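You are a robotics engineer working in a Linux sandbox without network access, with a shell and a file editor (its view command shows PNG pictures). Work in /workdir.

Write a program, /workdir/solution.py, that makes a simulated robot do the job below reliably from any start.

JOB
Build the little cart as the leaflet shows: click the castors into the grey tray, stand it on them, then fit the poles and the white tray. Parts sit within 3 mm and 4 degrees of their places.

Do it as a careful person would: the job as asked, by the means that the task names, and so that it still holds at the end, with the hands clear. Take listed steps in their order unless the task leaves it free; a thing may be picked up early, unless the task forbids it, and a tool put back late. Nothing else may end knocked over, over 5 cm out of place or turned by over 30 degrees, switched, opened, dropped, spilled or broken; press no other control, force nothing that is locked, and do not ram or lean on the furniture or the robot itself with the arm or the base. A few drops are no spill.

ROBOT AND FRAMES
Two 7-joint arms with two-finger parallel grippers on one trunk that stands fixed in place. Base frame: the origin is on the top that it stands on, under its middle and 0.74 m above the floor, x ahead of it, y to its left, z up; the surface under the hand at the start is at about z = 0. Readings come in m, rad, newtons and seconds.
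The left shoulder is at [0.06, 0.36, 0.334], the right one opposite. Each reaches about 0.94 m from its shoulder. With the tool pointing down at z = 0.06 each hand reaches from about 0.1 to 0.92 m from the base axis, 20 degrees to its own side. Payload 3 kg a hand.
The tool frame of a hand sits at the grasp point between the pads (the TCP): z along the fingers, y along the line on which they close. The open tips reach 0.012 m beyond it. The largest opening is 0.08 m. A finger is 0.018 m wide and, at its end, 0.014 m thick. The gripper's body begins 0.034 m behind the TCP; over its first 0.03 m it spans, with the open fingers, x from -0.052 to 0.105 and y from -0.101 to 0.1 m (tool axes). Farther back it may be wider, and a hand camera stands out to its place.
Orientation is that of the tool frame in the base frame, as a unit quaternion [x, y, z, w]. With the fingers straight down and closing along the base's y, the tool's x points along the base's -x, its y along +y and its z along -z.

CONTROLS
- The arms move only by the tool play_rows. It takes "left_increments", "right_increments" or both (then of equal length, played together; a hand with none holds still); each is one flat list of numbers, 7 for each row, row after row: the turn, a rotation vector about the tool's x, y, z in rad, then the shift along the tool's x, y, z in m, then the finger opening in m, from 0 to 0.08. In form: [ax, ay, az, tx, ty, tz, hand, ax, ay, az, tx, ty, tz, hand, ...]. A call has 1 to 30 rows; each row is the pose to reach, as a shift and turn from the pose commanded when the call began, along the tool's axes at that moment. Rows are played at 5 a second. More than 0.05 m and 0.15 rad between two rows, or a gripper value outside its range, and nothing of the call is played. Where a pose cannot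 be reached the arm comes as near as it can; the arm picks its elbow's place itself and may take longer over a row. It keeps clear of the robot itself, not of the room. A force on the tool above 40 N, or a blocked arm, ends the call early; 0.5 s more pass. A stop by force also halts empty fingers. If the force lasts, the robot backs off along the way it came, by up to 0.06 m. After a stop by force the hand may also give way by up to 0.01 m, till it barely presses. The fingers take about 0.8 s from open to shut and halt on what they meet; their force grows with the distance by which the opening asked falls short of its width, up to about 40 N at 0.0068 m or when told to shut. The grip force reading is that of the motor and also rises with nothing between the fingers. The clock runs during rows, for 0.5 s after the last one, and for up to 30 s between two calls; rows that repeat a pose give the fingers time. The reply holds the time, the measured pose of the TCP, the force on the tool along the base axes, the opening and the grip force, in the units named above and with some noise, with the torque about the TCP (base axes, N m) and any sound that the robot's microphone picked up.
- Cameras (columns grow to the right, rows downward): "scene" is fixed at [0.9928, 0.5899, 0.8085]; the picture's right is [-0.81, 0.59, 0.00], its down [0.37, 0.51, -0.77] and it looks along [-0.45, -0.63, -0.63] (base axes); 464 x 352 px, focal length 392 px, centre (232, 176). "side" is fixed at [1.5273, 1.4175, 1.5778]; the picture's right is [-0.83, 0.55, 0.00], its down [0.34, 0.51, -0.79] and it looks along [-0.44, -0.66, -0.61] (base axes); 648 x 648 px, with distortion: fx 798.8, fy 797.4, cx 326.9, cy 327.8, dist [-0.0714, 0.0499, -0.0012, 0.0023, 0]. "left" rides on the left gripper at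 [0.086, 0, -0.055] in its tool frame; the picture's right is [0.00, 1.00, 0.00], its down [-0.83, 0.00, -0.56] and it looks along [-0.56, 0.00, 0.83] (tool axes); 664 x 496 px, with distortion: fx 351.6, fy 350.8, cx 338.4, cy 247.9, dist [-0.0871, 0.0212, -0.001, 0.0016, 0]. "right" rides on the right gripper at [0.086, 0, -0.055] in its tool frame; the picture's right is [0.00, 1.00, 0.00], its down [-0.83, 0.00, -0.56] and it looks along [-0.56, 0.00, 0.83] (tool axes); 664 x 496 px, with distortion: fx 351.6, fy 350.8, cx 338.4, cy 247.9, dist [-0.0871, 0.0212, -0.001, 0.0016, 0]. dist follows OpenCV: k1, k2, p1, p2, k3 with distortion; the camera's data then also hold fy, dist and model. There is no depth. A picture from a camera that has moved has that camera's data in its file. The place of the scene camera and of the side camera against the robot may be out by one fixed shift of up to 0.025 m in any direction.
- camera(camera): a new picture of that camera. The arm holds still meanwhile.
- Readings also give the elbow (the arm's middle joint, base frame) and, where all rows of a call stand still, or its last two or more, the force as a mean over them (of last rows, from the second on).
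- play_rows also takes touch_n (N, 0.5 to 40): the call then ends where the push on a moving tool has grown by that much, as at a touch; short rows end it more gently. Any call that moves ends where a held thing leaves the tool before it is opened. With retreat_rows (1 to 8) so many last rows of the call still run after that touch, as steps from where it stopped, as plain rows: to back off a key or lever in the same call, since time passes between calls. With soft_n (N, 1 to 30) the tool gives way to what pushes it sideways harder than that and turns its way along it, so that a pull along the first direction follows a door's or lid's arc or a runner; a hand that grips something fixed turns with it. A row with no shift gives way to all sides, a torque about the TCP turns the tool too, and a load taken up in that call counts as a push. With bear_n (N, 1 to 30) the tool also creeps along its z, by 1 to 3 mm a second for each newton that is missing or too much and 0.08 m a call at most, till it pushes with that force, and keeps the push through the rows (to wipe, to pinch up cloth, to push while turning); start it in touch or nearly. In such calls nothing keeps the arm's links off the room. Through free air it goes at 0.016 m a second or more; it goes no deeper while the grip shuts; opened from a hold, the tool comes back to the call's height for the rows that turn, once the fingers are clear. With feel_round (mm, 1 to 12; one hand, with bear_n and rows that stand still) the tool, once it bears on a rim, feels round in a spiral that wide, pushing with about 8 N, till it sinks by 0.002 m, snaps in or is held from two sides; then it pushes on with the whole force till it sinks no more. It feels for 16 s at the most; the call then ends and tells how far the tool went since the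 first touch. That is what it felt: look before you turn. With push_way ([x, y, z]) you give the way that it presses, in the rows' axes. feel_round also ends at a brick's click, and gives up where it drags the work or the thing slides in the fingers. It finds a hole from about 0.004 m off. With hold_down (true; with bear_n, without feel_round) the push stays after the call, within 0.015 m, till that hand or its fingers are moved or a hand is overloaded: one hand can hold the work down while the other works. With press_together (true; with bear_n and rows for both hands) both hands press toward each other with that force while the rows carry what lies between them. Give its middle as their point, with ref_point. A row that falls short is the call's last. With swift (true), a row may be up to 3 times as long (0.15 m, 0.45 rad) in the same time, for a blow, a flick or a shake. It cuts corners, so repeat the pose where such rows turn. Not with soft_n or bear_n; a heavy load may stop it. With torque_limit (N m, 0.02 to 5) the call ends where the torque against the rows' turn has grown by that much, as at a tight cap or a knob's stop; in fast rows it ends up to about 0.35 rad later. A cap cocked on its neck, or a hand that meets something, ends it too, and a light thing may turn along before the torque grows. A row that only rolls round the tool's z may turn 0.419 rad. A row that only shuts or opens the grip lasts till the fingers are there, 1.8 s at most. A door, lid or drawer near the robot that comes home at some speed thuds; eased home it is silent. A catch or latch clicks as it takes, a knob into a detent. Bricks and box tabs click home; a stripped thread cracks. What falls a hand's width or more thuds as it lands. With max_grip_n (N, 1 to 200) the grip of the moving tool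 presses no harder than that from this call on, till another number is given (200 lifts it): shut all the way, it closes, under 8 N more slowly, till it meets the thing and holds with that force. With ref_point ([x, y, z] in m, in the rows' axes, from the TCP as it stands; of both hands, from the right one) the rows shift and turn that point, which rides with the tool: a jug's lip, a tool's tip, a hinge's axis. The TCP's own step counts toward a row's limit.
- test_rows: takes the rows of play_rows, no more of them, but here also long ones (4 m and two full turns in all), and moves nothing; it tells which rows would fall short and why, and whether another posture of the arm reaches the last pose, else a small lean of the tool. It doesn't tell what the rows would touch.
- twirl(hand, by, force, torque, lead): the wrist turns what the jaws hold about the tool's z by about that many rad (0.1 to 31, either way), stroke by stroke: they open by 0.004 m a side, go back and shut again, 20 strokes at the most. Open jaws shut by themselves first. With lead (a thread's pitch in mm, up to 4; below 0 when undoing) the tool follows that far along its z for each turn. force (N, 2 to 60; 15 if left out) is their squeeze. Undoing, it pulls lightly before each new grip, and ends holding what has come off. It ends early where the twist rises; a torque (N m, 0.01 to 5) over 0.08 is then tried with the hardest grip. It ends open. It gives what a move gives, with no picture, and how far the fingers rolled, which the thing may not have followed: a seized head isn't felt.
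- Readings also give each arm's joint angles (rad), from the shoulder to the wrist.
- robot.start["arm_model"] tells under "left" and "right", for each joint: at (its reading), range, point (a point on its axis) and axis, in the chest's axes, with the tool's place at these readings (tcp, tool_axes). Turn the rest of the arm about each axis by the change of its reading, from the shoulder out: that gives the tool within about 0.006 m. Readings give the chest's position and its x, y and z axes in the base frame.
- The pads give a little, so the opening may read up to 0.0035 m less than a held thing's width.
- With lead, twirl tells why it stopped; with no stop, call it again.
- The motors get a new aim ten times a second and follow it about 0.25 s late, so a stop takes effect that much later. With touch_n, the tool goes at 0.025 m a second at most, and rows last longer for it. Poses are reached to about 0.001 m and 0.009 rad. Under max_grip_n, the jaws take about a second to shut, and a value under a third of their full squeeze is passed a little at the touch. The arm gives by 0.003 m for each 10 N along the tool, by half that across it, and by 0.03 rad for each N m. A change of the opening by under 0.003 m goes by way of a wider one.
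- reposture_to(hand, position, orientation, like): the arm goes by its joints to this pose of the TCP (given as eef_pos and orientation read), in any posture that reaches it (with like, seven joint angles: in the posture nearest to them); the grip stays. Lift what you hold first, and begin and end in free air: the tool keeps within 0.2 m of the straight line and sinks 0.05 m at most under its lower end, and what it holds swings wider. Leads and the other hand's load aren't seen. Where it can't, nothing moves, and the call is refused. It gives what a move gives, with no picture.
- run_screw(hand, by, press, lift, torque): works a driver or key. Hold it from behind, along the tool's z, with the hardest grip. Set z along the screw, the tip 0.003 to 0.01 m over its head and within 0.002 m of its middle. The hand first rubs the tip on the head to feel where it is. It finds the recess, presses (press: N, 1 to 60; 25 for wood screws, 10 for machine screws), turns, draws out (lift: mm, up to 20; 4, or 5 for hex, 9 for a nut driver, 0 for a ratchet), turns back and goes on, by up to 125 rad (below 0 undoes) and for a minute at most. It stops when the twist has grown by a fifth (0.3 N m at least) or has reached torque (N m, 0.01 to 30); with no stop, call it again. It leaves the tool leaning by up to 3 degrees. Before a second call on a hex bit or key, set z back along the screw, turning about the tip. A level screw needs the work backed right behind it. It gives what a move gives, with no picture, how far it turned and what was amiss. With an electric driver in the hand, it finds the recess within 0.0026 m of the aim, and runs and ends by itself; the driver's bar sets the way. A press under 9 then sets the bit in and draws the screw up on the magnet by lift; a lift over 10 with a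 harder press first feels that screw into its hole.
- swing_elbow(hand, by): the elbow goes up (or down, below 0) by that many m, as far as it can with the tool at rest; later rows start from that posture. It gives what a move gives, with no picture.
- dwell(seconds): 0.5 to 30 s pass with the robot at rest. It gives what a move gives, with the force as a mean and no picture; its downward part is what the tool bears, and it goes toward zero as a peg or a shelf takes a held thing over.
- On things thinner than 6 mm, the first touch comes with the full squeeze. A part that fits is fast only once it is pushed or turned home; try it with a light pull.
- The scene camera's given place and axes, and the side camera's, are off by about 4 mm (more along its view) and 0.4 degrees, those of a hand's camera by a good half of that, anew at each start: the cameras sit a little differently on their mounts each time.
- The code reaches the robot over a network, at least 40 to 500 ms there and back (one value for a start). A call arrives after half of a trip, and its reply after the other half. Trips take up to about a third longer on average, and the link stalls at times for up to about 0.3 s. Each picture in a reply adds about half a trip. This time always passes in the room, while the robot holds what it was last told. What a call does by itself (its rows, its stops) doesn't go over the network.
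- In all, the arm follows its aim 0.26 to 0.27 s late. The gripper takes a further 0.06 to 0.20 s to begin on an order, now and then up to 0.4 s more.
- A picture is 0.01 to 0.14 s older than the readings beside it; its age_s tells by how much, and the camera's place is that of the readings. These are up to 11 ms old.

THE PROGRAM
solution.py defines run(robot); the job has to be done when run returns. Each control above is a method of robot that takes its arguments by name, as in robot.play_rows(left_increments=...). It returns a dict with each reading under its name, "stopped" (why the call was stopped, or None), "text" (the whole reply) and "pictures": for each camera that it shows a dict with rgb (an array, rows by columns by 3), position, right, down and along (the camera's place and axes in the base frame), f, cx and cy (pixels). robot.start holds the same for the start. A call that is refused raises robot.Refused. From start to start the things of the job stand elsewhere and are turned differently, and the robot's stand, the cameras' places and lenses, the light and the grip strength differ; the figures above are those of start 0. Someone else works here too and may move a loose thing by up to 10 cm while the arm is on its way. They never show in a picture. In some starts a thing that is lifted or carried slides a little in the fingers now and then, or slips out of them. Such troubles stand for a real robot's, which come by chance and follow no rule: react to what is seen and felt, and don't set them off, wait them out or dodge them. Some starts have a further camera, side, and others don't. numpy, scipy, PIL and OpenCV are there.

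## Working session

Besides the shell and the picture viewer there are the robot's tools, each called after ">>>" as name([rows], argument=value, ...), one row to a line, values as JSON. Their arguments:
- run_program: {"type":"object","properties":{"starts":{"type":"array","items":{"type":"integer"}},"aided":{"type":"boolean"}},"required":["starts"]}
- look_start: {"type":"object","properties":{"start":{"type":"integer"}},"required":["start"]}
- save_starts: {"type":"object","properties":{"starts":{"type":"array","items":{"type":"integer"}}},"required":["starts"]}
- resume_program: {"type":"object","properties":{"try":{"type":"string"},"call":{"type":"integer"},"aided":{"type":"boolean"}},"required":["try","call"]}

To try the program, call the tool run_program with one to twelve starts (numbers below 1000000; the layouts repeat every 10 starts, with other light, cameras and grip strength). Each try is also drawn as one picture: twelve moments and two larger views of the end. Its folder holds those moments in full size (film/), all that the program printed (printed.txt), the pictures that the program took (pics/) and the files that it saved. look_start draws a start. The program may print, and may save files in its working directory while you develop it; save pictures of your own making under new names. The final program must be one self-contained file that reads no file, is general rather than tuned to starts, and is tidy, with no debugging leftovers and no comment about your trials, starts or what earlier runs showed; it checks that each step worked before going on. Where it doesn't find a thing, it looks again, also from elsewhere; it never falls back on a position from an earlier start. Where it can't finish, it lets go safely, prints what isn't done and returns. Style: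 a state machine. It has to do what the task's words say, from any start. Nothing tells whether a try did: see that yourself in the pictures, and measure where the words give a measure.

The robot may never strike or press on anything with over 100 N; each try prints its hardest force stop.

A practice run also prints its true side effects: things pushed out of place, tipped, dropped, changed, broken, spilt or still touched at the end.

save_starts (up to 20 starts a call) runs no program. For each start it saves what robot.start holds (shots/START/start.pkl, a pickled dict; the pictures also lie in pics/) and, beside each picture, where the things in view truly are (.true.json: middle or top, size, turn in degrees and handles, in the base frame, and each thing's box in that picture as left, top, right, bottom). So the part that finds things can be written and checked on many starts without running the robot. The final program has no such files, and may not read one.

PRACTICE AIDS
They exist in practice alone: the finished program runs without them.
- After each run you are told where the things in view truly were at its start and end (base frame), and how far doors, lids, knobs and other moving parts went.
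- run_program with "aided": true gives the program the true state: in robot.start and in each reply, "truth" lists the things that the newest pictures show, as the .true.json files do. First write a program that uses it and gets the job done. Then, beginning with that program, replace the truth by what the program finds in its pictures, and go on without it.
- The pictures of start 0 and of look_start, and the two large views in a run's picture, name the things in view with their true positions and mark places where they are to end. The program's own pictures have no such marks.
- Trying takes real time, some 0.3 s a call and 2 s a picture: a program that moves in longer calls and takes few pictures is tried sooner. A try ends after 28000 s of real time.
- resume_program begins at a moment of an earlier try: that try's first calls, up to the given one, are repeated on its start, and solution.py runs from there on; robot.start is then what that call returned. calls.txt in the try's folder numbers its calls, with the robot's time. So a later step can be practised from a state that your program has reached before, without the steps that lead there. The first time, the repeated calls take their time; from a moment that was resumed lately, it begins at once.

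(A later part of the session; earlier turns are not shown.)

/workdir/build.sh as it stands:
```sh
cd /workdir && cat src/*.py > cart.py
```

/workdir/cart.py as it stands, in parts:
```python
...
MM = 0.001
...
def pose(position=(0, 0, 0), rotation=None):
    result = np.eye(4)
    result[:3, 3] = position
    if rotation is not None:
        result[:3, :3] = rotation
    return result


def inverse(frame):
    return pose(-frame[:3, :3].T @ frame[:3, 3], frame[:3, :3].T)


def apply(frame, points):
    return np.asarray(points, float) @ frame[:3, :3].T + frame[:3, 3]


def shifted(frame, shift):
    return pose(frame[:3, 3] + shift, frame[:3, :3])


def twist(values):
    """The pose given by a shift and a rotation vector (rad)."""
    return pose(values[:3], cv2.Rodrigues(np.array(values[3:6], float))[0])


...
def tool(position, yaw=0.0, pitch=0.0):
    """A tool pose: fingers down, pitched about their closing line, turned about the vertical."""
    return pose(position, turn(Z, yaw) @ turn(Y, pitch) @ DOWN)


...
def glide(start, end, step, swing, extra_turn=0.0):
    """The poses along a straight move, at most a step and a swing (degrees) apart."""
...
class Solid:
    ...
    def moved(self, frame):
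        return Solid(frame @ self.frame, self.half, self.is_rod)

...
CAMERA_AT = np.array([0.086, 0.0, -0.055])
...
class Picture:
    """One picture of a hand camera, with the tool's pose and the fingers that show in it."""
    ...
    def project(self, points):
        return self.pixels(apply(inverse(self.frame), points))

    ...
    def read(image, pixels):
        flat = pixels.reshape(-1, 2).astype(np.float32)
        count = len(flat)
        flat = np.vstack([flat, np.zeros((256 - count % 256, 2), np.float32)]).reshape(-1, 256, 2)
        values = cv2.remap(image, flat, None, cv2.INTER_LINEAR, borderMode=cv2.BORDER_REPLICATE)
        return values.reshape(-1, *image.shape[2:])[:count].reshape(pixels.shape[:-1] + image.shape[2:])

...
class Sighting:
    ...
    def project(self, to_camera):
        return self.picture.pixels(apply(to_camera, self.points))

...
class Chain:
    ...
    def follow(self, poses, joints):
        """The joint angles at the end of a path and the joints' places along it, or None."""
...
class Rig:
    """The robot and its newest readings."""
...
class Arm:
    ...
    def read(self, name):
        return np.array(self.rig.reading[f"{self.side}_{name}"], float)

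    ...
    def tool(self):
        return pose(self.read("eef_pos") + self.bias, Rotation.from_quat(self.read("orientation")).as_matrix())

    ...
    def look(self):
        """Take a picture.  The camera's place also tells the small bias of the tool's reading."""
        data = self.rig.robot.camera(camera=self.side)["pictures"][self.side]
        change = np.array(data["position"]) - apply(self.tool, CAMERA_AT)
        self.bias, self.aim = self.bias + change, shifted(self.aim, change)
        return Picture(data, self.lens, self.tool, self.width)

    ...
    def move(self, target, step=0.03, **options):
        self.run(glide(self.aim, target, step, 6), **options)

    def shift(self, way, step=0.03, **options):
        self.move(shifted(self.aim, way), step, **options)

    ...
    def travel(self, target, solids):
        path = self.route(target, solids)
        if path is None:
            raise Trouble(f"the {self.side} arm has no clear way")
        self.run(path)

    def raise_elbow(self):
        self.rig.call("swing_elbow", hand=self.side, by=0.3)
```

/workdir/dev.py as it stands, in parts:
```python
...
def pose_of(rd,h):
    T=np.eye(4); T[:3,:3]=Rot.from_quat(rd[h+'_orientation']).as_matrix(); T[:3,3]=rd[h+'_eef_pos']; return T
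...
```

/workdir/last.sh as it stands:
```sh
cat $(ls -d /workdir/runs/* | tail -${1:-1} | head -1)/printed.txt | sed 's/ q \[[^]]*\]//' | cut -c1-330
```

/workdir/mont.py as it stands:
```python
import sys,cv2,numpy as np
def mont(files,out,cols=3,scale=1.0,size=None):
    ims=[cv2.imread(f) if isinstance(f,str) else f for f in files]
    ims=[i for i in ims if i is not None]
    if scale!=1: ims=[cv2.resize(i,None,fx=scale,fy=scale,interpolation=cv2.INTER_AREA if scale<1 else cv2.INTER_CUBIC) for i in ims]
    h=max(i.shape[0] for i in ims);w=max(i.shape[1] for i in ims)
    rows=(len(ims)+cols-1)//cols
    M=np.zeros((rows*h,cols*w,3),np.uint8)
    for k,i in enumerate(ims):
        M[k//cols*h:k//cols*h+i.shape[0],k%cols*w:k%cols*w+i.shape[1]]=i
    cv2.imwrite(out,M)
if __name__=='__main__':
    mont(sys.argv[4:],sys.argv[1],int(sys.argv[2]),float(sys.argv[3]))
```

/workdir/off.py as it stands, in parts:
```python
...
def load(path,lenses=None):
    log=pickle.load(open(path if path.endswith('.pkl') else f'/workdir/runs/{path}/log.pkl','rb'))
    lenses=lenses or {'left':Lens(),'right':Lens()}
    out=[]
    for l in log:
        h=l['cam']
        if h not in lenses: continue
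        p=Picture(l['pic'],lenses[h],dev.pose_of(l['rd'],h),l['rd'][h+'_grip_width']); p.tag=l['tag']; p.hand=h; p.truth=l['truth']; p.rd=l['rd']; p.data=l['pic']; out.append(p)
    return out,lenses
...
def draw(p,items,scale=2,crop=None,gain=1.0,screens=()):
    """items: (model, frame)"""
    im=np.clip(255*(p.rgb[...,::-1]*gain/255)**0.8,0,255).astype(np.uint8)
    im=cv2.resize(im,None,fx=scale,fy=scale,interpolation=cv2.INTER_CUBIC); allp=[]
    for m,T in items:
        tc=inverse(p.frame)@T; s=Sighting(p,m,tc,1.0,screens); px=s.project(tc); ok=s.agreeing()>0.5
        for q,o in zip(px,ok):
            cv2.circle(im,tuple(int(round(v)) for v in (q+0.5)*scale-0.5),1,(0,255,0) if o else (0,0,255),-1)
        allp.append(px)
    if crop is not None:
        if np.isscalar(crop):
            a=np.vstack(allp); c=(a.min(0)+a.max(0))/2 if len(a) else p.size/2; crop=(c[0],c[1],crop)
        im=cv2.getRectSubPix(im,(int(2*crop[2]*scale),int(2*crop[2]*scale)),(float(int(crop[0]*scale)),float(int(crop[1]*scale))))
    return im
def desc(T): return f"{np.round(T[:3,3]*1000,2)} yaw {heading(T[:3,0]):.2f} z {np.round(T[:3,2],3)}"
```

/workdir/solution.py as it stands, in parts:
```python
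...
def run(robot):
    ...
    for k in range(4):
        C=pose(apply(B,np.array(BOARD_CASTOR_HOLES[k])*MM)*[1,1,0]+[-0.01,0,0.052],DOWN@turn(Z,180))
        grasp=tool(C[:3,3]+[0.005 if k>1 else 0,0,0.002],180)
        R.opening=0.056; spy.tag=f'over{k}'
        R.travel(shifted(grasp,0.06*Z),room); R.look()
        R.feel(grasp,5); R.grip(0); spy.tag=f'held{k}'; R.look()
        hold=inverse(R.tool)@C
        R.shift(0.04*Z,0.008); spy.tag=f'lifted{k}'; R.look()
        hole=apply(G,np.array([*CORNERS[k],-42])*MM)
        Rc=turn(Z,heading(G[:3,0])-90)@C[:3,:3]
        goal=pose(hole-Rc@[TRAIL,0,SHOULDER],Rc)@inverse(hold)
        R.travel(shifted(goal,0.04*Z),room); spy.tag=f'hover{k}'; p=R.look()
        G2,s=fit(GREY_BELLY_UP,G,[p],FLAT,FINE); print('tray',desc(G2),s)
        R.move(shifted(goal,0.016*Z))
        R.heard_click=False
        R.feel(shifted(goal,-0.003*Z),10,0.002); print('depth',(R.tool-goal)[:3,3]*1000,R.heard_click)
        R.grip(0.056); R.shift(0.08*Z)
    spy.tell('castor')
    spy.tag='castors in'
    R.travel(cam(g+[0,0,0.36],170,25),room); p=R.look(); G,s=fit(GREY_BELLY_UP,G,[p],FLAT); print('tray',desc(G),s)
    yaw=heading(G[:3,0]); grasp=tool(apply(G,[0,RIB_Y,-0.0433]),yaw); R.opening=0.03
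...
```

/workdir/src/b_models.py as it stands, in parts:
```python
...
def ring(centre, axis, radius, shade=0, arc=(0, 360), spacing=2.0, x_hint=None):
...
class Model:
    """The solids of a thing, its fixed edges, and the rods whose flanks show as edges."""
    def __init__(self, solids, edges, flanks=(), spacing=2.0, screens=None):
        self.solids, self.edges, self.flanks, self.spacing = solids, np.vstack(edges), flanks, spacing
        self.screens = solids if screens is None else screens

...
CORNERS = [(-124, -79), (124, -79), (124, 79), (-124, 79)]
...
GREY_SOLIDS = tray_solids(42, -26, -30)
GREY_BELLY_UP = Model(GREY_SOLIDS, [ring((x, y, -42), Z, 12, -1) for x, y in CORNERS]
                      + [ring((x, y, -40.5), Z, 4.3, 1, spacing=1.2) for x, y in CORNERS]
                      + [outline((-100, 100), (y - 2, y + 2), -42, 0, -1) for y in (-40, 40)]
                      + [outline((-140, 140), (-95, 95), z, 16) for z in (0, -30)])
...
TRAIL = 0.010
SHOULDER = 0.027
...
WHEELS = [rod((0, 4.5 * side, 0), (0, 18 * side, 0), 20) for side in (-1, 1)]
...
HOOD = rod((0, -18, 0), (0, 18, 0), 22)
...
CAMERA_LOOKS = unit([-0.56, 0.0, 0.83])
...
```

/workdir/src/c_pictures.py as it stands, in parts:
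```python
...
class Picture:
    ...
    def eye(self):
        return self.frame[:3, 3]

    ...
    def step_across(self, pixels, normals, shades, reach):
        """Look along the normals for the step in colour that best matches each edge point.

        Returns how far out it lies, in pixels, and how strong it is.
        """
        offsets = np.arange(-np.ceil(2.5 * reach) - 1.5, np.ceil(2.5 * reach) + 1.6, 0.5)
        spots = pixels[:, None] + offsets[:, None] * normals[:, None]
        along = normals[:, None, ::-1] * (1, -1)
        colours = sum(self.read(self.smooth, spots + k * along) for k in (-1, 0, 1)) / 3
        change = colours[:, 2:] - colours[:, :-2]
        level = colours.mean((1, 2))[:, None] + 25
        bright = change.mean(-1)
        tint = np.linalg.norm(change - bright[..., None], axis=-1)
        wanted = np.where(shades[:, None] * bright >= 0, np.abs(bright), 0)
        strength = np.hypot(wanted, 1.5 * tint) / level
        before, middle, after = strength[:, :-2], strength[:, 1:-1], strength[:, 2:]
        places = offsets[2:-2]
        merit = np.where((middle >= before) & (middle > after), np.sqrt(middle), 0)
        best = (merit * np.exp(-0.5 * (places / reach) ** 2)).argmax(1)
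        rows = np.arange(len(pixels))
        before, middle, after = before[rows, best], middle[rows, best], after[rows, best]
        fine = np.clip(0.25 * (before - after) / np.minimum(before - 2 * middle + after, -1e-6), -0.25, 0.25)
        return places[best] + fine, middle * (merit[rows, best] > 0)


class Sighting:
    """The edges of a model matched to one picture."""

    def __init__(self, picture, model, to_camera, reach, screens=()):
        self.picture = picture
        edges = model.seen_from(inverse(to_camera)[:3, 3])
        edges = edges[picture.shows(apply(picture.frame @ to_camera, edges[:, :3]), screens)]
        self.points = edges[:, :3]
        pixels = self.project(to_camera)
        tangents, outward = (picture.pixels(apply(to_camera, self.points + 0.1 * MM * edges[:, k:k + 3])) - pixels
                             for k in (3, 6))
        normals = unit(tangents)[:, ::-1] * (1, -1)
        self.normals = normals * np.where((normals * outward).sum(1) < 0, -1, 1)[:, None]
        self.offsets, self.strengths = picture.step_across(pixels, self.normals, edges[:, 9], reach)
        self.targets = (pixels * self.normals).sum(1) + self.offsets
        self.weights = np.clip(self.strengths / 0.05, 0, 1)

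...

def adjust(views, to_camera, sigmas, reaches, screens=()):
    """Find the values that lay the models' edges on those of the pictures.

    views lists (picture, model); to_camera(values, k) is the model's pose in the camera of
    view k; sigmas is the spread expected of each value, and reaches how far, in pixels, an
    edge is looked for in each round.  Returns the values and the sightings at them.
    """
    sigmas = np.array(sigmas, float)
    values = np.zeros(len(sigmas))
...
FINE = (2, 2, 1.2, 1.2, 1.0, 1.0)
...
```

>>> run_program(starts=[2], aided=true)

```text
start 2: the program ran to its end; ended at 213 s after 107 calls; force stops 0; side effects: none; picture: runs/012_start2/film.png
truly, at the start (base frame, m): grey cart tray middle [0.483, -0.058, 0.021], turned 84.0 degrees; cart pole middle [0.465, -0.443, 0.099], turned 0.0 degrees; cart pole middle [0.465, -0.363, 0.099], turned 0.0 degrees; cart pole middle [0.395, -0.443, 0.099], turned 0.0 degrees; cart pole middle [0.395, -0.363, 0.099], turned 0.0 degrees; white cart tray middle [0.567, 0.244, 0.021], turned 4.0 degrees; castor middle [0.615, -0.443, 0.043], turned 90.0 degrees; castor middle [0.615, -0.363, 0.043], turned 90.0 degrees; castor middle [0.535, -0.443, 0.043], turned 90.0 degrees; castor middle [0.535, -0.363, 0.043], turned 90.0 degrees; cart parts board middle [0.51, -0.403, 0.02], turned 90.0 degrees
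truly, at the end (base frame, m): grey cart tray middle [0.486, -0.069, 0.043], turned -90.0 degrees; cart pole middle [0.465, -0.443, 0.099], turned 0.0 degrees; cart pole middle [0.465, -0.363, 0.099], turned 0.0 degrees; cart pole middle [0.395, -0.443, 0.099], turned 0.0 degrees; cart pole middle [0.395, -0.363, 0.099], turned 0.0 degrees; white cart tray middle [0.567, 0.244, 0.021], turned 4.0 degrees; castor middle [0.392, -0.192, 0.029], turned -91.0 degrees; castor middle [0.391, 0.053, 0.029], turned -90.0 degrees; castor middle [0.429, -0.249, 0.016], turned -15.0 degrees; castor middle [0.325, -0.215, 0.017], turned -144.0 degrees; cart leaflet middle [0.181, -0.009, 0.133], turned 96.0 degrees
-0.0011, 0.231] F [0.2, 0.1, -2.8] [0.01, -0.16, 0.02] g 0.0038 ['heard: thud, thud']
tray [480.83  44.34 231.22] yaw 134.51 z [ 0.     1.    -0.003]
  [84] play_ l 164.1   [0.4783, 0.2467, 0.3212] F [0.3, -0.3, 0.2] [0.0, -0.01, -0.01] g 0.0796 
  [85] play_ l 168.2   [0.4797, 0.2486, 0.2307] F [-0.6, -0.1, 1.0] [0.0, 0.01, -0.01] g 0.0796 
tray [482.16  42.54 232.51] yaw -122.29 z [0.019 1.    0.017] 0.5523830056190491
  [87] play_ l 170.8   [0.5724, 0.1019, 0.2295] F [-0.1, 0.4, -0.4] [0.0, -0.01, -0.01] g 0.0401 
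  [89] play_ l 175.2 {'touch_n': 4}  [0.5734, 0.0307, 0.2324] F [0.5, 0.1, -0.4] [0.01, -0.01, 0.01] g 0.0401 
  [90] play_ l 177.3   [0.573, 0.0305, 0.2321] F [-1.2, 0.1, -0.4] [0.05, -0.11, -0.03] g 0.0039 
  [92] play_ r 179.6   [0.5201, -0.0009, 0.2306] F [0.3, 0.2, -0.5] [0.03, 0.0, 0.0] g 0.0397 
  [93] play_ r 181.3   [0.5194, -0.122, 0.2295] F [-0.1, 0.0, 0.2] [-0.03, 0.01, 0.02] g 0.0397 
  [94] play_ r 185.2   [0.4991, -0.3505, 0.3812] F [-0.4, 0.1, 0.6] [-0.01, -0.01, 0.01] g 0.0397 
  [95] swing r 186.6 {'hand': 'right', 'by': 0.3}  [0.4993, -0.3502, 0.3807] F [0.1, 0.3, 0.5] [0.04, -0.01, 0.01] g 0.0397 
[-0.321 -0.382  0.309  2.325  0.122  1.183 -1.651] [ 0.0256 -0.3233  0.6576]
  [96] play_ l 190.7   [0.5831, -0.0697, 0.1944] F [0.1, 0.2, -0.1] [0.0, -0.3, -0.03] g 0.0039 
  [97] play_ l 193.3   [0.5823, -0.0715, 0.0947] F [0.2, -0.2, -0.3] [-0.02, -0.34, -0.01] g 0.0039 
  [99] play_ l 195.8 {'touch_n': 4}  [0.5817, -0.0705, 0.0682] F [1.2, 1.0, 2.7] [0.14, 0.49, -0.03] g 0.004 
set [-0.5287  0.034  -7.6303]
  [100] play_ l 198.4   [0.5816, -0.0703, 0.066] F [-0.2, -0.7, 0.1] [0.04, 0.0, 0.01] g 0.0401 
  [101] play_ l 200.3   [0.5818, -0.0699, 0.2164] F [-0.1, 0.0, 0.3] [0.0, -0.04, 0.01] g 0.0401 
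  [102] swing l 201.7 {'hand': 'left', 'by': 0.3}  [0.5817, -0.0702, 0.2162] F [-0.4, 0.2, 0.9] [-0.02, -0.02, 0.01] g 0.0401 
[ 0.92   0.525 -0.274  1.653  0.173  0.998 -0.983] [0.2167 0.1925 0.5677]
   T grey cart tray [0.486, -0.069, 0.043] -90.0 165 [-0.001, 0.088]
  [104] play_ l 206.8   [0.4492, 0.4001, 0.349] F [0.5, -0.7, -0.1] [-0.03, 0.03, 0.0] g 0.0803 
  [105] swing l 208.0 {'hand': 'left', 'by': 0.3}  [0.4492, 0.4001, 0.349] F [0.5, -0.4, -0.6] [0.03, -0.01, 0.05] g 0.0803 
[ 0.398 -0.553 -0.452  2.515 -0.251  1.147 -0.675] [-0.018   0.4326  0.6402]
  [106] play_ r 212.3   [0.4351, -0.0611, 0.333] F [1.0, -0.4, -0.4] [-0.01, -0.01, 0.02] g 0.08 
tray [495.25 -70.88  88.99] yaw -89.87 z [-0.  0.  1.] 0.33666080236434937
```

```bash
cd /workdir; sh last.sh | head -62 | cut -c1-220
```

```text
[483.42 -58.11  -0.1 ] yaw 84.62 z [-0.  0. -1.] 0.8934201002120972
[482.79 -58.18  -0.23] yaw 84.45 z [ 0. -0. -1.] 0.922142744064331
board [ 510.46 -402.88    0.15] yaw 0.14 z [0. 0. 1.] 0.6541441679000854
  [22] play_ r 45.2   [0.6148, -0.3612, 0.1151] F [-0.4, -0.5, -0.2] [-0.02, -0.01, 0.0] g 0.0559 
  [24] play_ r 49.1 {'touch_n': 5}  [0.6169, -0.3616, 0.0533] F [-0.6, -0.5, -0.1] [0.02, 0.01, 0.0] g 0.0559 
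  [25] play_ r 50.8   [0.6164, -0.362, 0.0538] F [0.2, -0.6, 0.7] [-0.04, -0.02, -0.01] g 0.0355 
  [27] play_ r 53.2   [0.6156, -0.361, 0.0939] F [-0.2, -0.7, -0.5] [-0.01, 0.0, 0.01] g 0.0355 
  [29] play_ r 57.3   [0.3837, -0.1726, 0.1118] F [0.5, 0.2, -0.1] [-0.02, -0.02, -0.03] g 0.0355 
tray [483.22 -57.39  -0.25] yaw 84.19 z [ 0. -0. -1.] 0.7320622801780701
  [31] play_ r 58.9   [0.3839, -0.1742, 0.087] F [0.1, 0.7, 0.0] [0.0, -0.01, 0.01] g 0.0355 
  [32] play_ r 62.2 {'touch_n': 10} stopped in row 10 (right hand): the force on the tool changed by as mu [0.3812, -0.1742, 0.0705] F [-1.4, -1.0, 1.1] [0.04, 0.0, 0.0] g 0.0355 ['heard: snap']
depth [-1.0116 -0.8821 -0.6245] True
  [33] play_ r 64.0   [0.3812, -0.1742, 0.0704] F [0.9, 0.1, 0.6] [0.01, 0.02, -0.02] g 0.0556 
  [34] play_ r 65.5   [0.3812, -0.1739, 0.149] F [-0.4, -0.3, -0.4] [0.01, 0.02, -0.02] g 0.0556 
  [35] play_ r 69.2   [0.6169, -0.444, 0.1135] F [0.2, 0.8, -0.5] [0.0, 0.01, 0.03] g 0.0556 
  [37] play_ r 73.2 {'touch_n': 5}  [0.6148, -0.4429, 0.0535] F [-0.6, -0.5, -0.2] [-0.01, 0.01, 0.02] g 0.0556 
  [38] play_ r 75.1   [0.6148, -0.4429, 0.0537] F [0.4, -0.1, -0.2] [0.0, -0.04, 0.03] g 0.0356 
  [40] play_ r 77.4   [0.6151, -0.4436, 0.0942] F [0.6, 0.5, -0.4] [0.0, 0.0, -0.02] g 0.0356 
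  [42] play_ r 82.0   [0.405, 0.0735, 0.1099] F [-0.7, 0.1, -0.8] [-0.02, 0.03, 0.04] g 0.0356 
tray [482.41 -58.35  -0.23] yaw 83.91 z [ 0. -0. -1.] 0.23178796470165253
  [44] play_ r 83.6   [0.4062, 0.0731, 0.0862] F [0.9, -0.5, -0.6] [0.0, -0.01, 0.04] g 0.0356 
  [45] play_ r 86.5 {'touch_n': 10} stopped in row 10 (right hand): the force on the tool changed by as mu [0.4057, 0.0735, 0.0705] F [-1.3, -0.5, 0.4] [0.04, 0.14, -0.01] g 0.0356 ['heard: snap']
depth [0.3758 0.2733 0.2551] True
  [46] play_ r 88.4   [0.4057, 0.0735, 0.0704] F [-1.1, 0.2, -0.1] [0.0, -0.03, -0.02] g 0.0555 
  [47] play_ r 89.8   [0.4049, 0.0737, 0.1513] F [0.0, 0.9, 0.6] [-0.02, -0.01, -0.01] g 0.0555 
  [48] play_ r 93.9   [0.5394, -0.3624, 0.1131] F [-0.4, -0.1, -0.4] [-0.01, -0.01, -0.01] g 0.0555 
  [50] play_ r 97.6 {'touch_n': 5}  [0.5409, -0.3629, 0.0549] F [0.5, 0.1, -0.1] [0.03, -0.01, -0.01] g 0.0555 
  [51] play_ r 99.5   [0.5408, -0.3628, 0.0549] F [1.0, 0.2, 0.2] [0.03, -0.01, -0.01] g 0.0355 
  [53] play_ r 101.8   [0.5404, -0.3625, 0.0942] F [-0.6, 0.2, -0.9] [-0.02, -0.02, 0.01] g 0.0355 
  [55] play_ r 106.6   [0.5671, 0.0568, 0.1094] F [-0.9, 0.1, -0.4] [0.01, -0.01, 0.03] g 0.0355 
tray [482.08 -58.88  -0.23] yaw 83.67 z [ 0. -0. -1.] 0.3347369134426117
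  [57] play_ r 108.2   [0.5686, 0.0578, 0.0873] F [-0.8, 0.0, -0.4] [-0.02, -0.01, 0.01] g 0.0355 
  [58] play_ r 110.5 {'touch_n': 10} stopped in row 7 (right hand): the force on the tool changed by as muc [0.5692, 0.0587, 0.0839] F [-0.4, 0.1, 0.3] [0.02, 0.03, 0.0] g 0.0355 
depth [ 0.4026  0.4518 12.3467] False
  [59] play_ r 112.3   [0.5692, 0.0574, 0.0838] F [-0.3, -0.1, 0.3] [0.0, 0.0, 0.01] g 0.0557 
  [60] play_ r 113.7   [0.5696, 0.0579, 0.1632] F [0.3, 0.4, -0.7] [-0.03, 0.01, 0.01] g 0.0557 
  [61] play_ r 117.8   [0.5384, -0.4441, 0.1147] F [-1.3, -0.2, -0.1] [0.01, -0.05, 0.01] g 0.0557 
  [63] play_ r 121.8 {'touch_n': 5}  [0.5419, -0.4418, 0.0536] F [-0.2, 0.1, 0.2] [0.0, 0.01, 0.01] g 0.0557 
  [64] play_ r 123.6   [0.5421, -0.4419, 0.0538] F [0.1, 0.2, 2.6] [0.04, -0.01, -0.02] g 0.0355 
  [66] play_ r 126.2   [0.5417, -0.4424, 0.0937] F [0.7, -0.1, 0.0] [-0.01, -0.01, 0.02] g 0.0355 
  [68] play_ r 130.0   [0.5483, -0.1888, 0.1114] F [-1.4, -0.1, -0.1] [0.01, 0.01, -0.05] g 0.0355 
tray [482.96 -58.87  -0.21] yaw 84.47 z [ 0. -0. -1.] 0.2691296935081482
  [70] play_ r 131.6   [0.5472, -0.1877, 0.087] F [-0.4, -0.4, -0.9] [0.0, 0.0, -0.02] g 0.0355 
  [71] play_ r 133.7 {'touch_n': 10} stopped in row 6 (right hand): the force on the tool changed by as muc [0.5463, -0.1873, 0.0829] F [0.2, -0.5, -0.5] [0.02, 0.0, 0.0] g 0.0355 
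depth [ 0.0044  0.9191 12.292 ] False
  [72] play_ r 135.3   [0.5463, -0.1873, 0.0828] F [0.5, -1.0, -0.2] [-0.03, 0.01, 0.02] g 0.0555 
  [73] play_ r 136.8   [0.5462, -0.1873, 0.1631] F [0.6, -0.2, -0.7] [-0.02, 0.01, -0.01] g 0.0555 
   T castor [0.405, 0.074, 0.06] 84.0 0 [0.03, 0.089]
   T castor [0.378, -0.171, 0.06] 84.0 0 [0.03, 0.089]
   T castor [0.43, -0.176, 0.051] 83.0 98 [0.027, 0.075]
   T castor [0.456, 0.063, 0.052] 86.0 105 [0.025, 0.08]
  [75] play_ r 140.0   [0.4288, -0.0476, 0.2707] F [-0.3, 0.2, 0.2] [0.02, -0.01, 0.03] g 0.0555 
tray [479.48 -58.36  -0.28] yaw 83.68 z [ 0. -0. -1.] 0.8026307821273804
  [77] play_ r 145.3   [0.5203, -0.063, 0.1412] F [-0.4, -0.2, 0.1] [-0.03, 0.01, -0.01] g 0.0297 
  [78] play_ r 150.2 {'touch_n': 4}  [0.5185, -0.0629, 0.0442] F [0.0, 0.1, -0.4] [-0.03, -0.02, -0.06] g 0.0297 
  [79] play_ r 151.8   [0.5185, -0.0629, 0.0443] F [0.6, 0.6, -0.2] [-0.01, 0.02, -0.04] g 0.0037 
  [80] play_ r 154.9   [0.518, -0.0624, 0.0936] F [-0.3, -0.1, -4.1] [-0.03, -0.21, -0.04] g 0.0039 
  [82] play_ r 157.8   [0.519, -0.0005, 0.229] F [-0.3, -0.2, -4.4] [-0.01, -0.23, -0.04] g 0.0039 
  [83] play_ r 161.7   [0.5199, -0.0011, 0.231] F [0.2, 0.1, -2.8] [0.01, -0.16, 0.02] g 0.0038 ['heard: thud, thud']
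tray [480.83  44.34 231.22] yaw 134.51 z [ 0.     1.    -0.003]
  [84] play_ l 164.1   [0.4783, 0.2467, 0.3212] F [0.3, -0.3, 0.2] [0.0, -0.01, -0.01] g 0.0796 
  [85] play_ l 168.2   [0.4797, 0.2486, 0.2307] F [-0.6, -0.1, 1.0] [0.0, 0.01, -0.01] g 0.0796 
```

```bash
cd /workdir; python - <<'E'
s=open('off.py').read()
s=s.replace("""    log=pickle.load(open(path if path.endswith('.pkl') else f'/workdir/runs/{path}/log.pkl','rb'))
""","""    if os.path.exists(f'/workdir/runs/{path}/log.pks'):
        log=[]; f=open(f'/workdir/runs/{path}/log.pks','rb')
        try:
            while True: log.append(pickle.load(f))
        except (EOFError,pickle.UnpicklingError): pass
    else: log=pickle.load(open(f'/workdir/runs/{path}/log.pkl','rb'))
""")
s=s.replace("""        p=Picture(l['pic'],lenses[h],dev.pose_of(l['rd'],h),""","""        T=dev.pose_of(l['rd'],h); T[:3,3]=np.array(l['pic']['position'])-T[:3,:3]@CAMERA_AT
        p=Picture(l['pic'],lenses[h],T,""")
s=s.replace("p.tag=l['tag'];","p.tag=l['tag']; p.call=l.get('call');")
s+='''
def bgr(p,g=0.75): return np.clip(255*(p.rgb[...,::-1]/255)**g,0,255).astype(np.uint8)
np.set_printoptions(precision=4,suppress=True,linewidth=200)
'''
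open('off.py','w').write(s)
E
python -c "
from off import *
pics,L=load('012_start2')
d={p.tag:p for p in pics}
mont([bgr(d[k]) for k in ('over2','lifted0','hover0','hover2')],'v/a.png',2)
"
```

```text
(no output)
```

View /workdir/v/a.png

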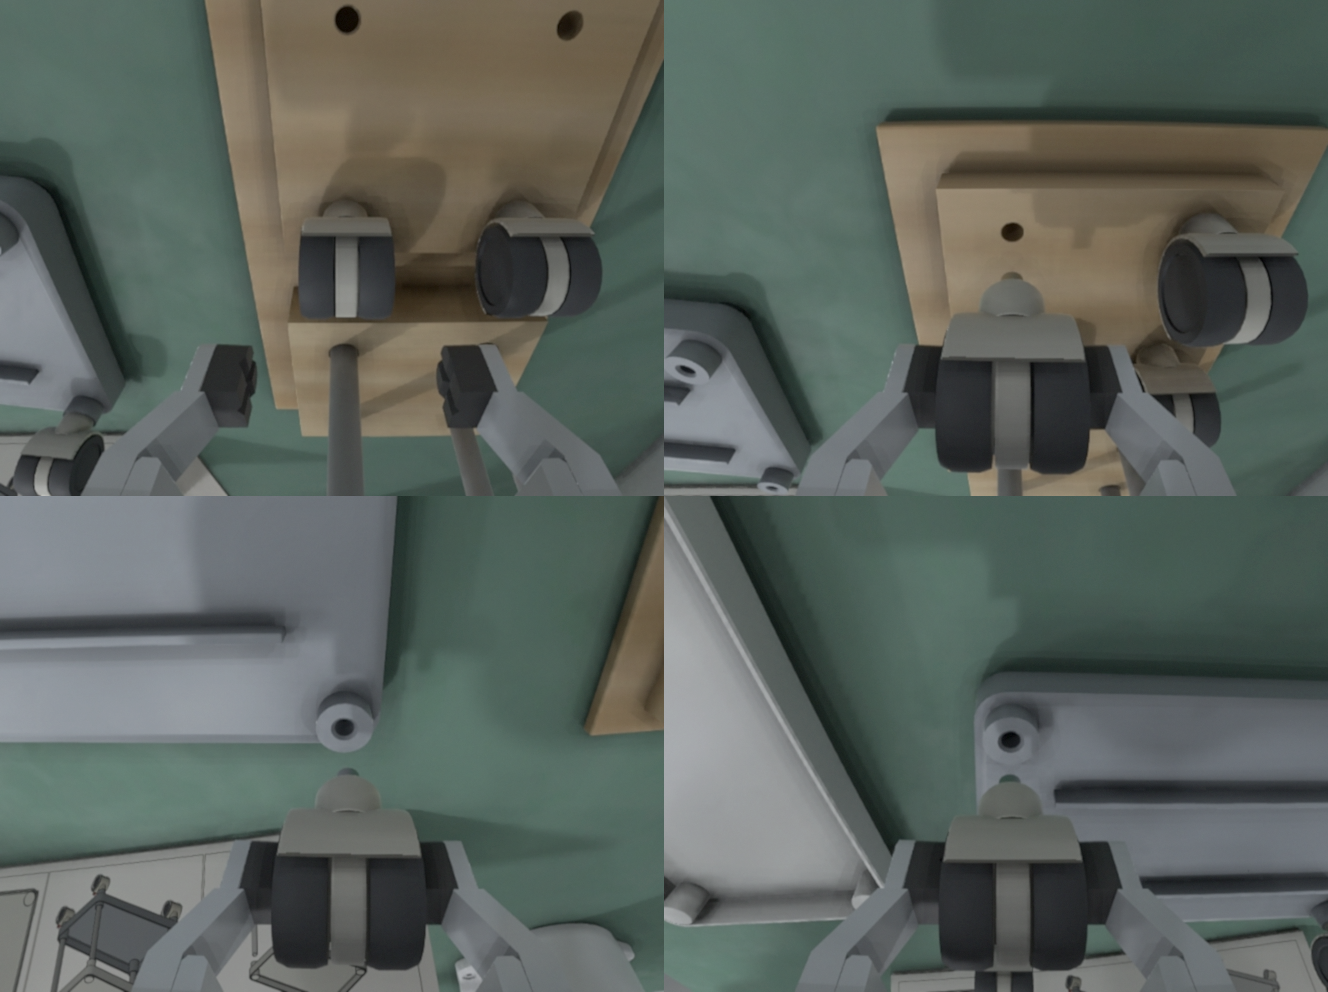

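```bash
cd /workdir; python -c "
from off import *
pics,L=load('004_start2')
print([(p.hand[0],p.tag) for p in pics])
ims=[]
for p in pics:
    if p.hand=='left':
        t=[t for t in p.truth if t['name']=='castor']
        t=min(t,key=lambda t:np.linalg.norm(np.array(t['centre'])-p.eye)); c=p.project(np.array(t['centre'])); d=np.linalg.norm(np.array(t['centre'])-p.eye)
        r=int(351*0.042/d); print(p.tag,t['centre'],round(d,3))
        ims.append(cv2.resize(cv2.getRectSubPix(bgr(p,0.6),(2*r,2*r),(float(c[0]),float(c[1]))),(420,420),interpolation=cv2.INTER_CUBIC))
mont(ims[:6],'v/a.png',3)
"
```

```text
[('l', 'hand0'), ('l', 'hand45'), ('l', 'hand90'), ('l', 'hand135'), ('l', 'hand180'), ('l', 'hand90c'), ('r', 'over'), ('r', 'at'), ('r', 'held'), ('r', 'lifted'), ('l', 'cast179'), ('l', 'cast135'), ('l', 'cast90'), ('l', 'cast45'), ('l', 'cast0'), ('l', 'cast-45'), ('l', 'cast-80')]
hand0 [0.535, -0.363, 0.043] 0.691
hand45 [0.535, -0.363, 0.043] 0.691
hand90 [0.535, -0.363, 0.043] 0.691
hand135 [0.535, -0.363, 0.043] 0.691
hand180 [0.535, -0.363, 0.043] 0.691
hand90c [0.535, -0.363, 0.043] 0.691
cast179 [0.501, -0.15, 0.287] 0.221
cast135 [0.5, -0.149, 0.289] 0.22
cast90 [0.5, -0.149, 0.288] 0.22
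cast45 [0.501, -0.149, 0.288] 0.22
cast0 [0.501, -0.15, 0.288] 0.221
cast-45 [0.501, -0.151, 0.288] 0.222
cast-80 [0.5, -0.151, 0.288] 0.222
```

View /workdir/v/a.png

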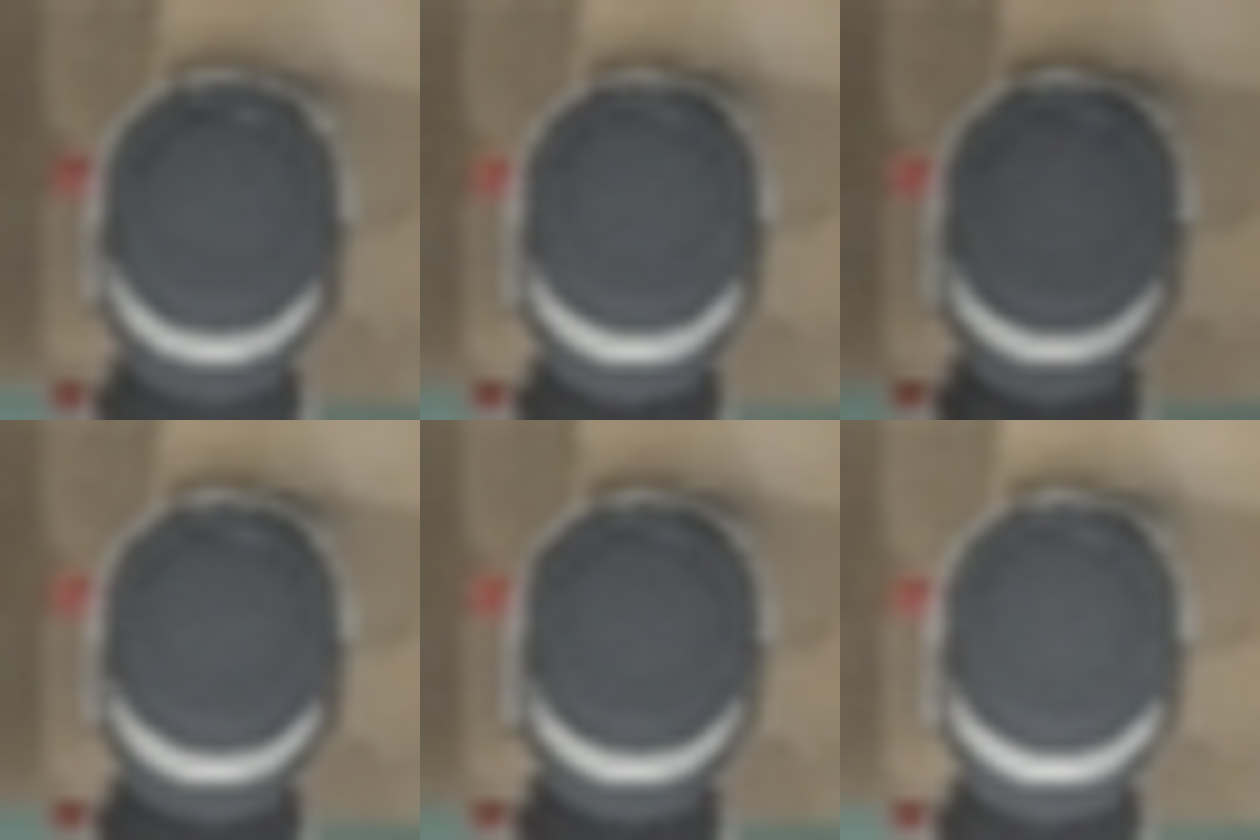

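```bash
cd /workdir; python - <<'E'
s=open('src/c_pictures.py').read()
a=s.index("def adjust(")
s=s[:a]+'''def adjust(views, to_camera, sigmas, spread, screens=()):
    """Find the values that lay the models' edges on those of the pictures.

    views lists (picture, model); to_camera(values, k) is the model's pose in the camera of
    view k; sigmas is the scatter expected of each value, and spread how far an edge may lie
    from its place at first.  Returns the values and the sightings at them.
    """
    sigmas = np.array(sigmas, float)
    values = np.zeros(len(sigmas))
    nudges = np.eye(len(sigmas)) * 1e-5

    def sight(within):
        return [Sighting(picture, model, to_camera(values, k), within, screens)
                for k, (picture, model) in enumerate(views)]

    for within in [spread, *np.geomspace(spread, 0.0004, 2 + int(np.log(spread / 0.0004) / 0.5)), 0.0]:
        sightings = sight(within)

        def misses(at):
            return np.concatenate([s.misses(to_camera(at, k)) for k, s in enumerate(sightings)])

        miss = misses(values)
        slopes = np.column_stack([(misses(values + nudge) - miss) / 1e-5 for nudge in nudges])
        trust = np.concatenate([s.weights for s in sightings]) * 0.25
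        reach = np.concatenate([s.reach for s in sightings])
        step = np.zeros(len(sigmas))
        for _ in range(5):
            weights = trust / (1 + ((miss + slopes @ step) / (0.5 * reach)) ** 2) ** 2
            weighted = slopes.T * weights
            step = -np.linalg.solve(weighted @ slopes + np.diag(sigmas ** -2), weighted @ miss + values / sigmas ** 2)
        values = values + step
    return values, sight(0.0)


def support(sightings):
    """The share of the edge points in view that lie on an edge of the picture."""
    agreeing = np.concatenate([s.agreeing() for s in sightings])
    return float(agreeing.sum() / max(len(agreeing), 40))


FLAT = (0.02, 0.02, 0.0003, 0.001, 0.001, 0.1)
FREE = (0.02, 0.02, 0.02, 0.2, 0.2, 0.2)


def fit(model, guess, pictures, sigmas=FREE, spread=0.005, screens=()):
    """The pose near the guess at which the model matches the pictures, and its support."""
    starts = [inverse(picture.frame) @ guess for picture in pictures]
    values, sightings = adjust([(picture, model) for picture in pictures], lambda v, k: starts[k] @ twist(v),
                               sigmas, spread, screens)
    return guess @ twist(values), support(sightings)


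def calibrate(lens, pictures, model, guess):
    """Correct the camera's seat on its mount from views of one tray from several sides."""
    starts = [inverse(picture.given) @ guess for picture in pictures]
    before = inverse(lens.correction)
    values, sightings = adjust([(picture, model) for picture in pictures],
                               lambda v, k: twist(v[:6]) @ before @ starts[k] @ twist(v[6:]),
                               (0.003,) * 3 + (0.005,) * 3 + FLAT, 0.006)
    lens.correction = inverse(twist(values[:6]) @ before)
    return guess @ twist(values[6:]), support(sightings)


'''
s=s.replace("offsets = np.arange(-np.ceil(2.5 * reach) - 1.5, np.ceil(2.5 * reach) + 1.6, 0.5)","""far = np.ceil(2.5 * reach.max(initial=1.0)) + 1.5
        offsets = np.arange(-far, far + 0.1, 0.5)""")
s=s.replace("(places / reach) ** 2","(places / reach[:, None]) ** 2")
s=s.replace("def __init__(self, picture, model, to_camera, reach, screens=()):","def __init__(self, picture, model, to_camera, within=0.0, screens=()):")
s=s.replace("""        self.offsets, self.strengths = picture.step_across(pixels, self.normals, edges[:, 9], reach)""","""        self.reach = np.clip(within * picture.focal[0] / apply(to_camera, self.points)[:, 2], 1.0, 20.0)
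        self.offsets, self.strengths = picture.step_across(pixels, self.normals, edges[:, 9], self.reach)""")
open('src/c_pictures.py','w').write(s)
s=open('off.py').read()
s=s.replace("Sighting(p,m,tc,1.0,screens)","Sighting(p,m,tc,0.0,screens)")
open('off.py','w').write(s)

s=open('src/b_models.py').read()
s=s.replace("""GREY_BELLY_UP = Model(GREY_SOLIDS, [ring((x, y, -42), Z, 12, -1) for x, y in CORNERS]
                      + [ring((x, y, -40.5), Z, 4.3, 1, spacing=1.2) for x, y in CORNERS]""","""GREY_BELLY_UP = Model(GREY_SOLIDS, [ring((x, y, -42), Z, 12, -1) for x, y in CORNERS]
                      + [ring((x, y, -41.8), Z, 4.3, 1, spacing=1.2) for x, y in CORNERS]""")
open('src/b_models.py','w').write(s)

s=open('solution.py').read()
s=s.replace("G2,s=fit(GREY_BELLY_UP,G,[p],FLAT,FINE); print('tray',desc(G2),s)","""G,s=fit(GREY_BELLY_UP,G,[p],FLAT,0.004,[WHEELS[0].moved(R.tool@hold),WHEELS[1].moved(R.tool@hold),HOOD.moved(R.tool@hold)]); print('tray',desc(G),s)
        hole=apply(G,np.array([*CORNERS[k],-42])*MM); goal=pose(hole-Rc@[TRAIL,0,SHOULDER],Rc)@inverse(hold)""")
s=s.replace("        hole=apply(G,np.array([*CORNERS[k],-42])*MM)\n","""        if k==0:
            spy.tag='show'; spy.verbose=False
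            R.travel(tool([0.52,-0.1,0.3],170),room)
            for dz,up in ((0.0,-56),(-0.06,-86)):
                T=tool([0,0,0],90,up); L.move(tool([0.45,0.2,0.35],0),0.04)
                T=shifted(T,np.array([0.52,-0.1,0.29])-T[:3,:3]@(CAMERA_AT+0.16*CAMERA_LOOKS))
                if dz: break
                L.move(shifted(T,0.1*Y)); L.move(T)
                for yaw in (170,135,90,45,0,-45):
                    R.move(tool([0.52,-0.1,0.3],yaw)); R.look(); L.look()
                L.shift(0.1*Y)
            L.move(tool([0.45,0.4,0.35],-45)); L.raise_elbow(); R.move(tool([0.52,-0.1,0.3],90)); spy.verbose=True
        hole=apply(G,np.array([*CORNERS[k],-42])*MM)
""")
open('solution.py','w').write(s)
E
sh build.sh; python - <<'E'
from off import *
import pickle
class R: 
    start=pickle.load(open('shots/2/start.pkl','rb'))
rig=Rig(R); L=rig.left
for yaw,pitch in ((90,-56),(90,-40),(-90,60),(-90,90),(-90,75)):
    T=tool([0,0,0],yaw,pitch); T=shifted(T,np.array([0.52,-0.1,0.29])-T[:3,:3]@(CAMERA_AT+0.16*CAMERA_LOOKS))
    print(yaw,pitch,T[:3,3],T[:3,2],T[:3,:3]@CAMERA_LOOKS,L.chain.follow(glide(L.tool,T,0.04,7),L.joints) is not None)
E
```

```text
90 -56 [ 0.52   -0.1663  0.3305] [ 0.      0.829  -0.5592] [0.     1.     0.0001] False
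90 -40 [ 0.52   -0.1526  0.3472] [ 0.      0.6428 -0.766 ] [ 0.      0.9613 -0.2755] False
-90 60 [ 0.52   -0.1655  0.3318] [-0.     0.866 -0.5  ] [-0.      0.4383 -0.8989] False
-90 90 [ 0.52   -0.1776  0.2935] [-0.  1. -0.] [-0.      0.829  -0.5593] False
-90 75 [ 0.52   -0.1741  0.3135] [-0.      0.9659 -0.2588] [-0.      0.656  -0.7548] False
```

```bash
cd /workdir; python - <<'E'
s=open('solution.py').read()
a=s.index("        if k==0:"); b=s.index("        hole=apply(G,np.array([*CORNERS[k],-42])*MM)\n",a)
s=s[:a]+s[b:]
open('solution.py','w').write(s)
E
python -c "
from off import *
pics,L=load('004_start2')
ims=[]
for p in pics:
    if p.tag.startswith('cast'):
        t=[t for t in p.truth if t['name']=='castor']
        t=min(t,key=lambda t:np.linalg.norm(np.array(t['centre'])-p.eye)); c=p.project(np.array(t['centre'])); d=np.linalg.norm(np.array(t['centre'])-p.eye)
        r=int(351*0.036/d)
        ims.append(cv2.resize(cv2.getRectSubPix(bgr(p,0.55),(2*r,2*r),(float(c[0]),float(c[1]))),(400,400),interpolation=cv2.INTER_CUBIC))
mont(ims[:6],'v/a.png',3)
"
```

```text
(no output)
```

View /workdir/v/a.png

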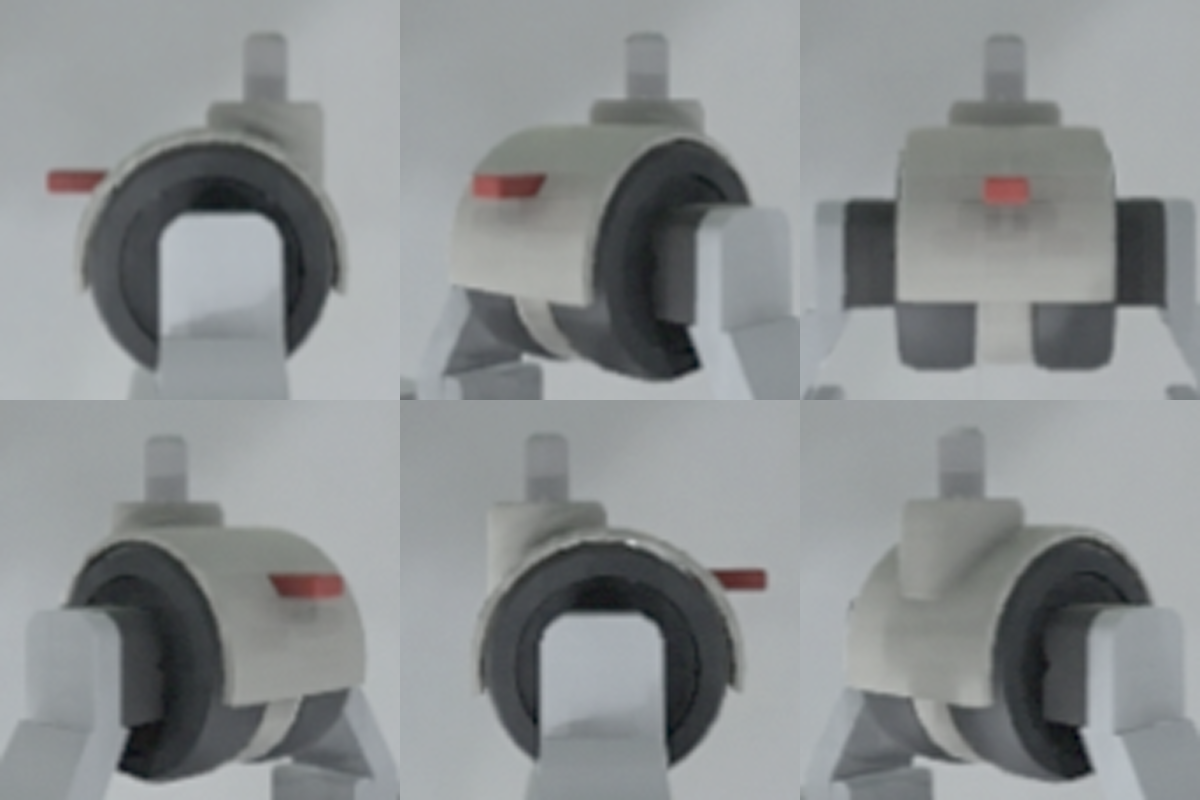

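>>> run_program(starts=[2], aided=true)

```text
start 2: the program ran to its end; ended at 215 s after 107 calls; force stops 0; side effects: none; picture: runs/013_start2/film.png
truly, at the start (base frame, m): grey cart tray middle [0.483, -0.058, 0.021], turned 84.0 degrees; cart pole middle [0.465, -0.443, 0.099], turned 0.0 degrees; cart pole middle [0.465, -0.363, 0.099], turned 0.0 degrees; cart pole middle [0.395, -0.443, 0.099], turned 0.0 degrees; cart pole middle [0.395, -0.363, 0.099], turned 0.0 degrees; white cart tray middle [0.567, 0.244, 0.021], turned 4.0 degrees; castor middle [0.615, -0.443, 0.043], turned 90.0 degrees; castor middle [0.615, -0.363, 0.043], turned 90.0 degrees; castor middle [0.535, -0.443, 0.043], turned 90.0 degrees; castor middle [0.535, -0.363, 0.043], turned 90.0 degrees; cart parts board middle [0.51, -0.403, 0.02], turned 90.0 degrees
truly, at the end (base frame, m): grey cart tray middle [0.489, -0.07, 0.068], turned -90.0 degrees; cart pole middle [0.465, -0.443, 0.099], turned 0.0 degrees; cart pole middle [0.465, -0.363, 0.099], turned 0.0 degrees; cart pole middle [0.395, -0.443, 0.099], turned 0.0 degrees; cart pole middle [0.395, -0.363, 0.099], turned 0.0 degrees; white cart tray middle [0.567, 0.244, 0.021], turned 4.0 degrees; castor middle [0.401, -0.193, 0.03], turned -90.0 degrees; castor middle [0.402, 0.054, 0.03], turned -91.0 degrees; castor middle [0.558, 0.053, 0.03], turned -90.0 degrees; castor middle [0.557, -0.193, 0.03], turned -90.0 degrees; cart leaflet middle [0.181, -0.009, 0.133], turned 96.0 degrees
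, -0.03] g 0.0038 
tray [481.17  44.58 231.5 ] yaw -73.91 z [0.004 1.    0.004]
  [84] play_ l 166.4   [0.4779, 0.2465, 0.3207] F [0.1, 0.2, -0.4] [0.0, 0.0, 0.02] g 0.0796 
  [85] play_ l 170.4   [0.4796, 0.2483, 0.2307] F [0.1, -0.2, 0.7] [-0.01, 0.01, -0.01] g 0.0796 
tray [482.09  42.73 232.52] yaw -104.97 z [0.015 0.999 0.03 ] 0.5490800738334656
  [87] play_ l 173.1   [0.5726, 0.1012, 0.2295] F [0.7, 0.2, -0.7] [-0.04, 0.0, 0.04] g 0.04 
  [89] play_ l 177.3 {'touch_n': 4}  [0.5742, 0.0317, 0.2324] F [0.5, 0.5, 0.0] [0.02, -0.01, 0.01] g 0.04 
  [90] play_ l 179.2   [0.5737, 0.0318, 0.2325] F [-2.4, 0.2, 0.1] [-0.03, -0.01, -0.06] g 0.0041 
  [92] play_ r 181.5   [0.5197, -0.0009, 0.2301] F [0.3, 0.2, 1.0] [-0.01, 0.02, 0.01] g 0.0401 
  [93] play_ r 183.2   [0.5198, -0.1224, 0.2293] F [0.3, 0.4, 0.5] [-0.02, 0.03, 0.01] g 0.0401 
  [94] play_ r 187.2   [0.4993, -0.3507, 0.3809] F [-0.1, 0.1, -0.4] [0.02, 0.0, -0.01] g 0.0401 
  [95] swing r 188.7 {'hand': 'right', 'by': 0.3}  [0.4995, -0.3507, 0.3807] F [0.8, 0.5, -0.2] [0.0, -0.01, 0.02] g 0.0401 
[-0.241 -0.375  0.236  2.328  0.093  1.176 -1.627] [ 0.0278 -0.3339  0.6525]
  [96] play_ l 193.3   [0.5821, -0.0716, 0.1951] F [-0.2, 0.2, -0.4] [0.0, -0.36, 0.01] g 0.0041 
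  [97] play_ l 195.2   [0.5829, -0.0721, 0.0963] F [0.3, 0.0, 0.3] [-0.03, -0.31, 0.03] g 0.0041 
  [99] play_ l 197.7 {'touch_n': 4} stopped in row 6 (left hand): the force on the tool changed by as much [0.5823, -0.0723, 0.0785] F [0.5, -0.5, -0.2] [-0.02, -0.1, 0.0] g 0.0041 
set [-0.0376 -0.8763  1.1249]
  [100] play_ l 199.3   [0.5822, -0.071, 0.0784] F [-0.7, 0.3, 0.9] [0.05, -0.01, -0.05] g 0.0398 
  [101] play_ l 201.3   [0.5829, -0.0721, 0.2279] F [-0.1, 0.8, -0.4] [0.0, 0.03, 0.0] g 0.0398 
  [102] swing l 202.8 {'hand': 'left', 'by': 0.3}  [0.5828, -0.0722, 0.2279] F [0.4, -0.3, -0.9] [-0.03, -0.04, 0.01] g 0.0398 
[ 0.927  0.511 -0.281  1.644  0.168  1.007 -0.983] [0.2129 0.1966 0.5708]
   T grey cart tray [0.489, -0.07, 0.068] -90.0 180 [0.047, 0.089]
  [104] play_ l 208.6   [0.4503, 0.3995, 0.3497] F [0.8, -0.3, 0.1] [-0.01, -0.02, -0.01] g 0.0799 
  [105] swing l 209.8 {'hand': 'left', 'by': 0.3}  [0.4505, 0.3992, 0.3497] F [-0.2, -0.1, -1.0] [-0.04, -0.02, -0.02] g 0.0799 
[ 0.394 -0.545 -0.449  2.508 -0.243  1.15  -0.675] [-0.0158  0.4297  0.6448]
  [106] play_ r 214.1   [0.4351, -0.0616, 0.3332] F [0.5, -0.5, -0.4] [0.03, 0.0, 0.05] g 0.0797 
tray [488.17 -70.06  89.01] yaw -89.92 z [ 0. -0.  1.] 0.47150561213493347
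```

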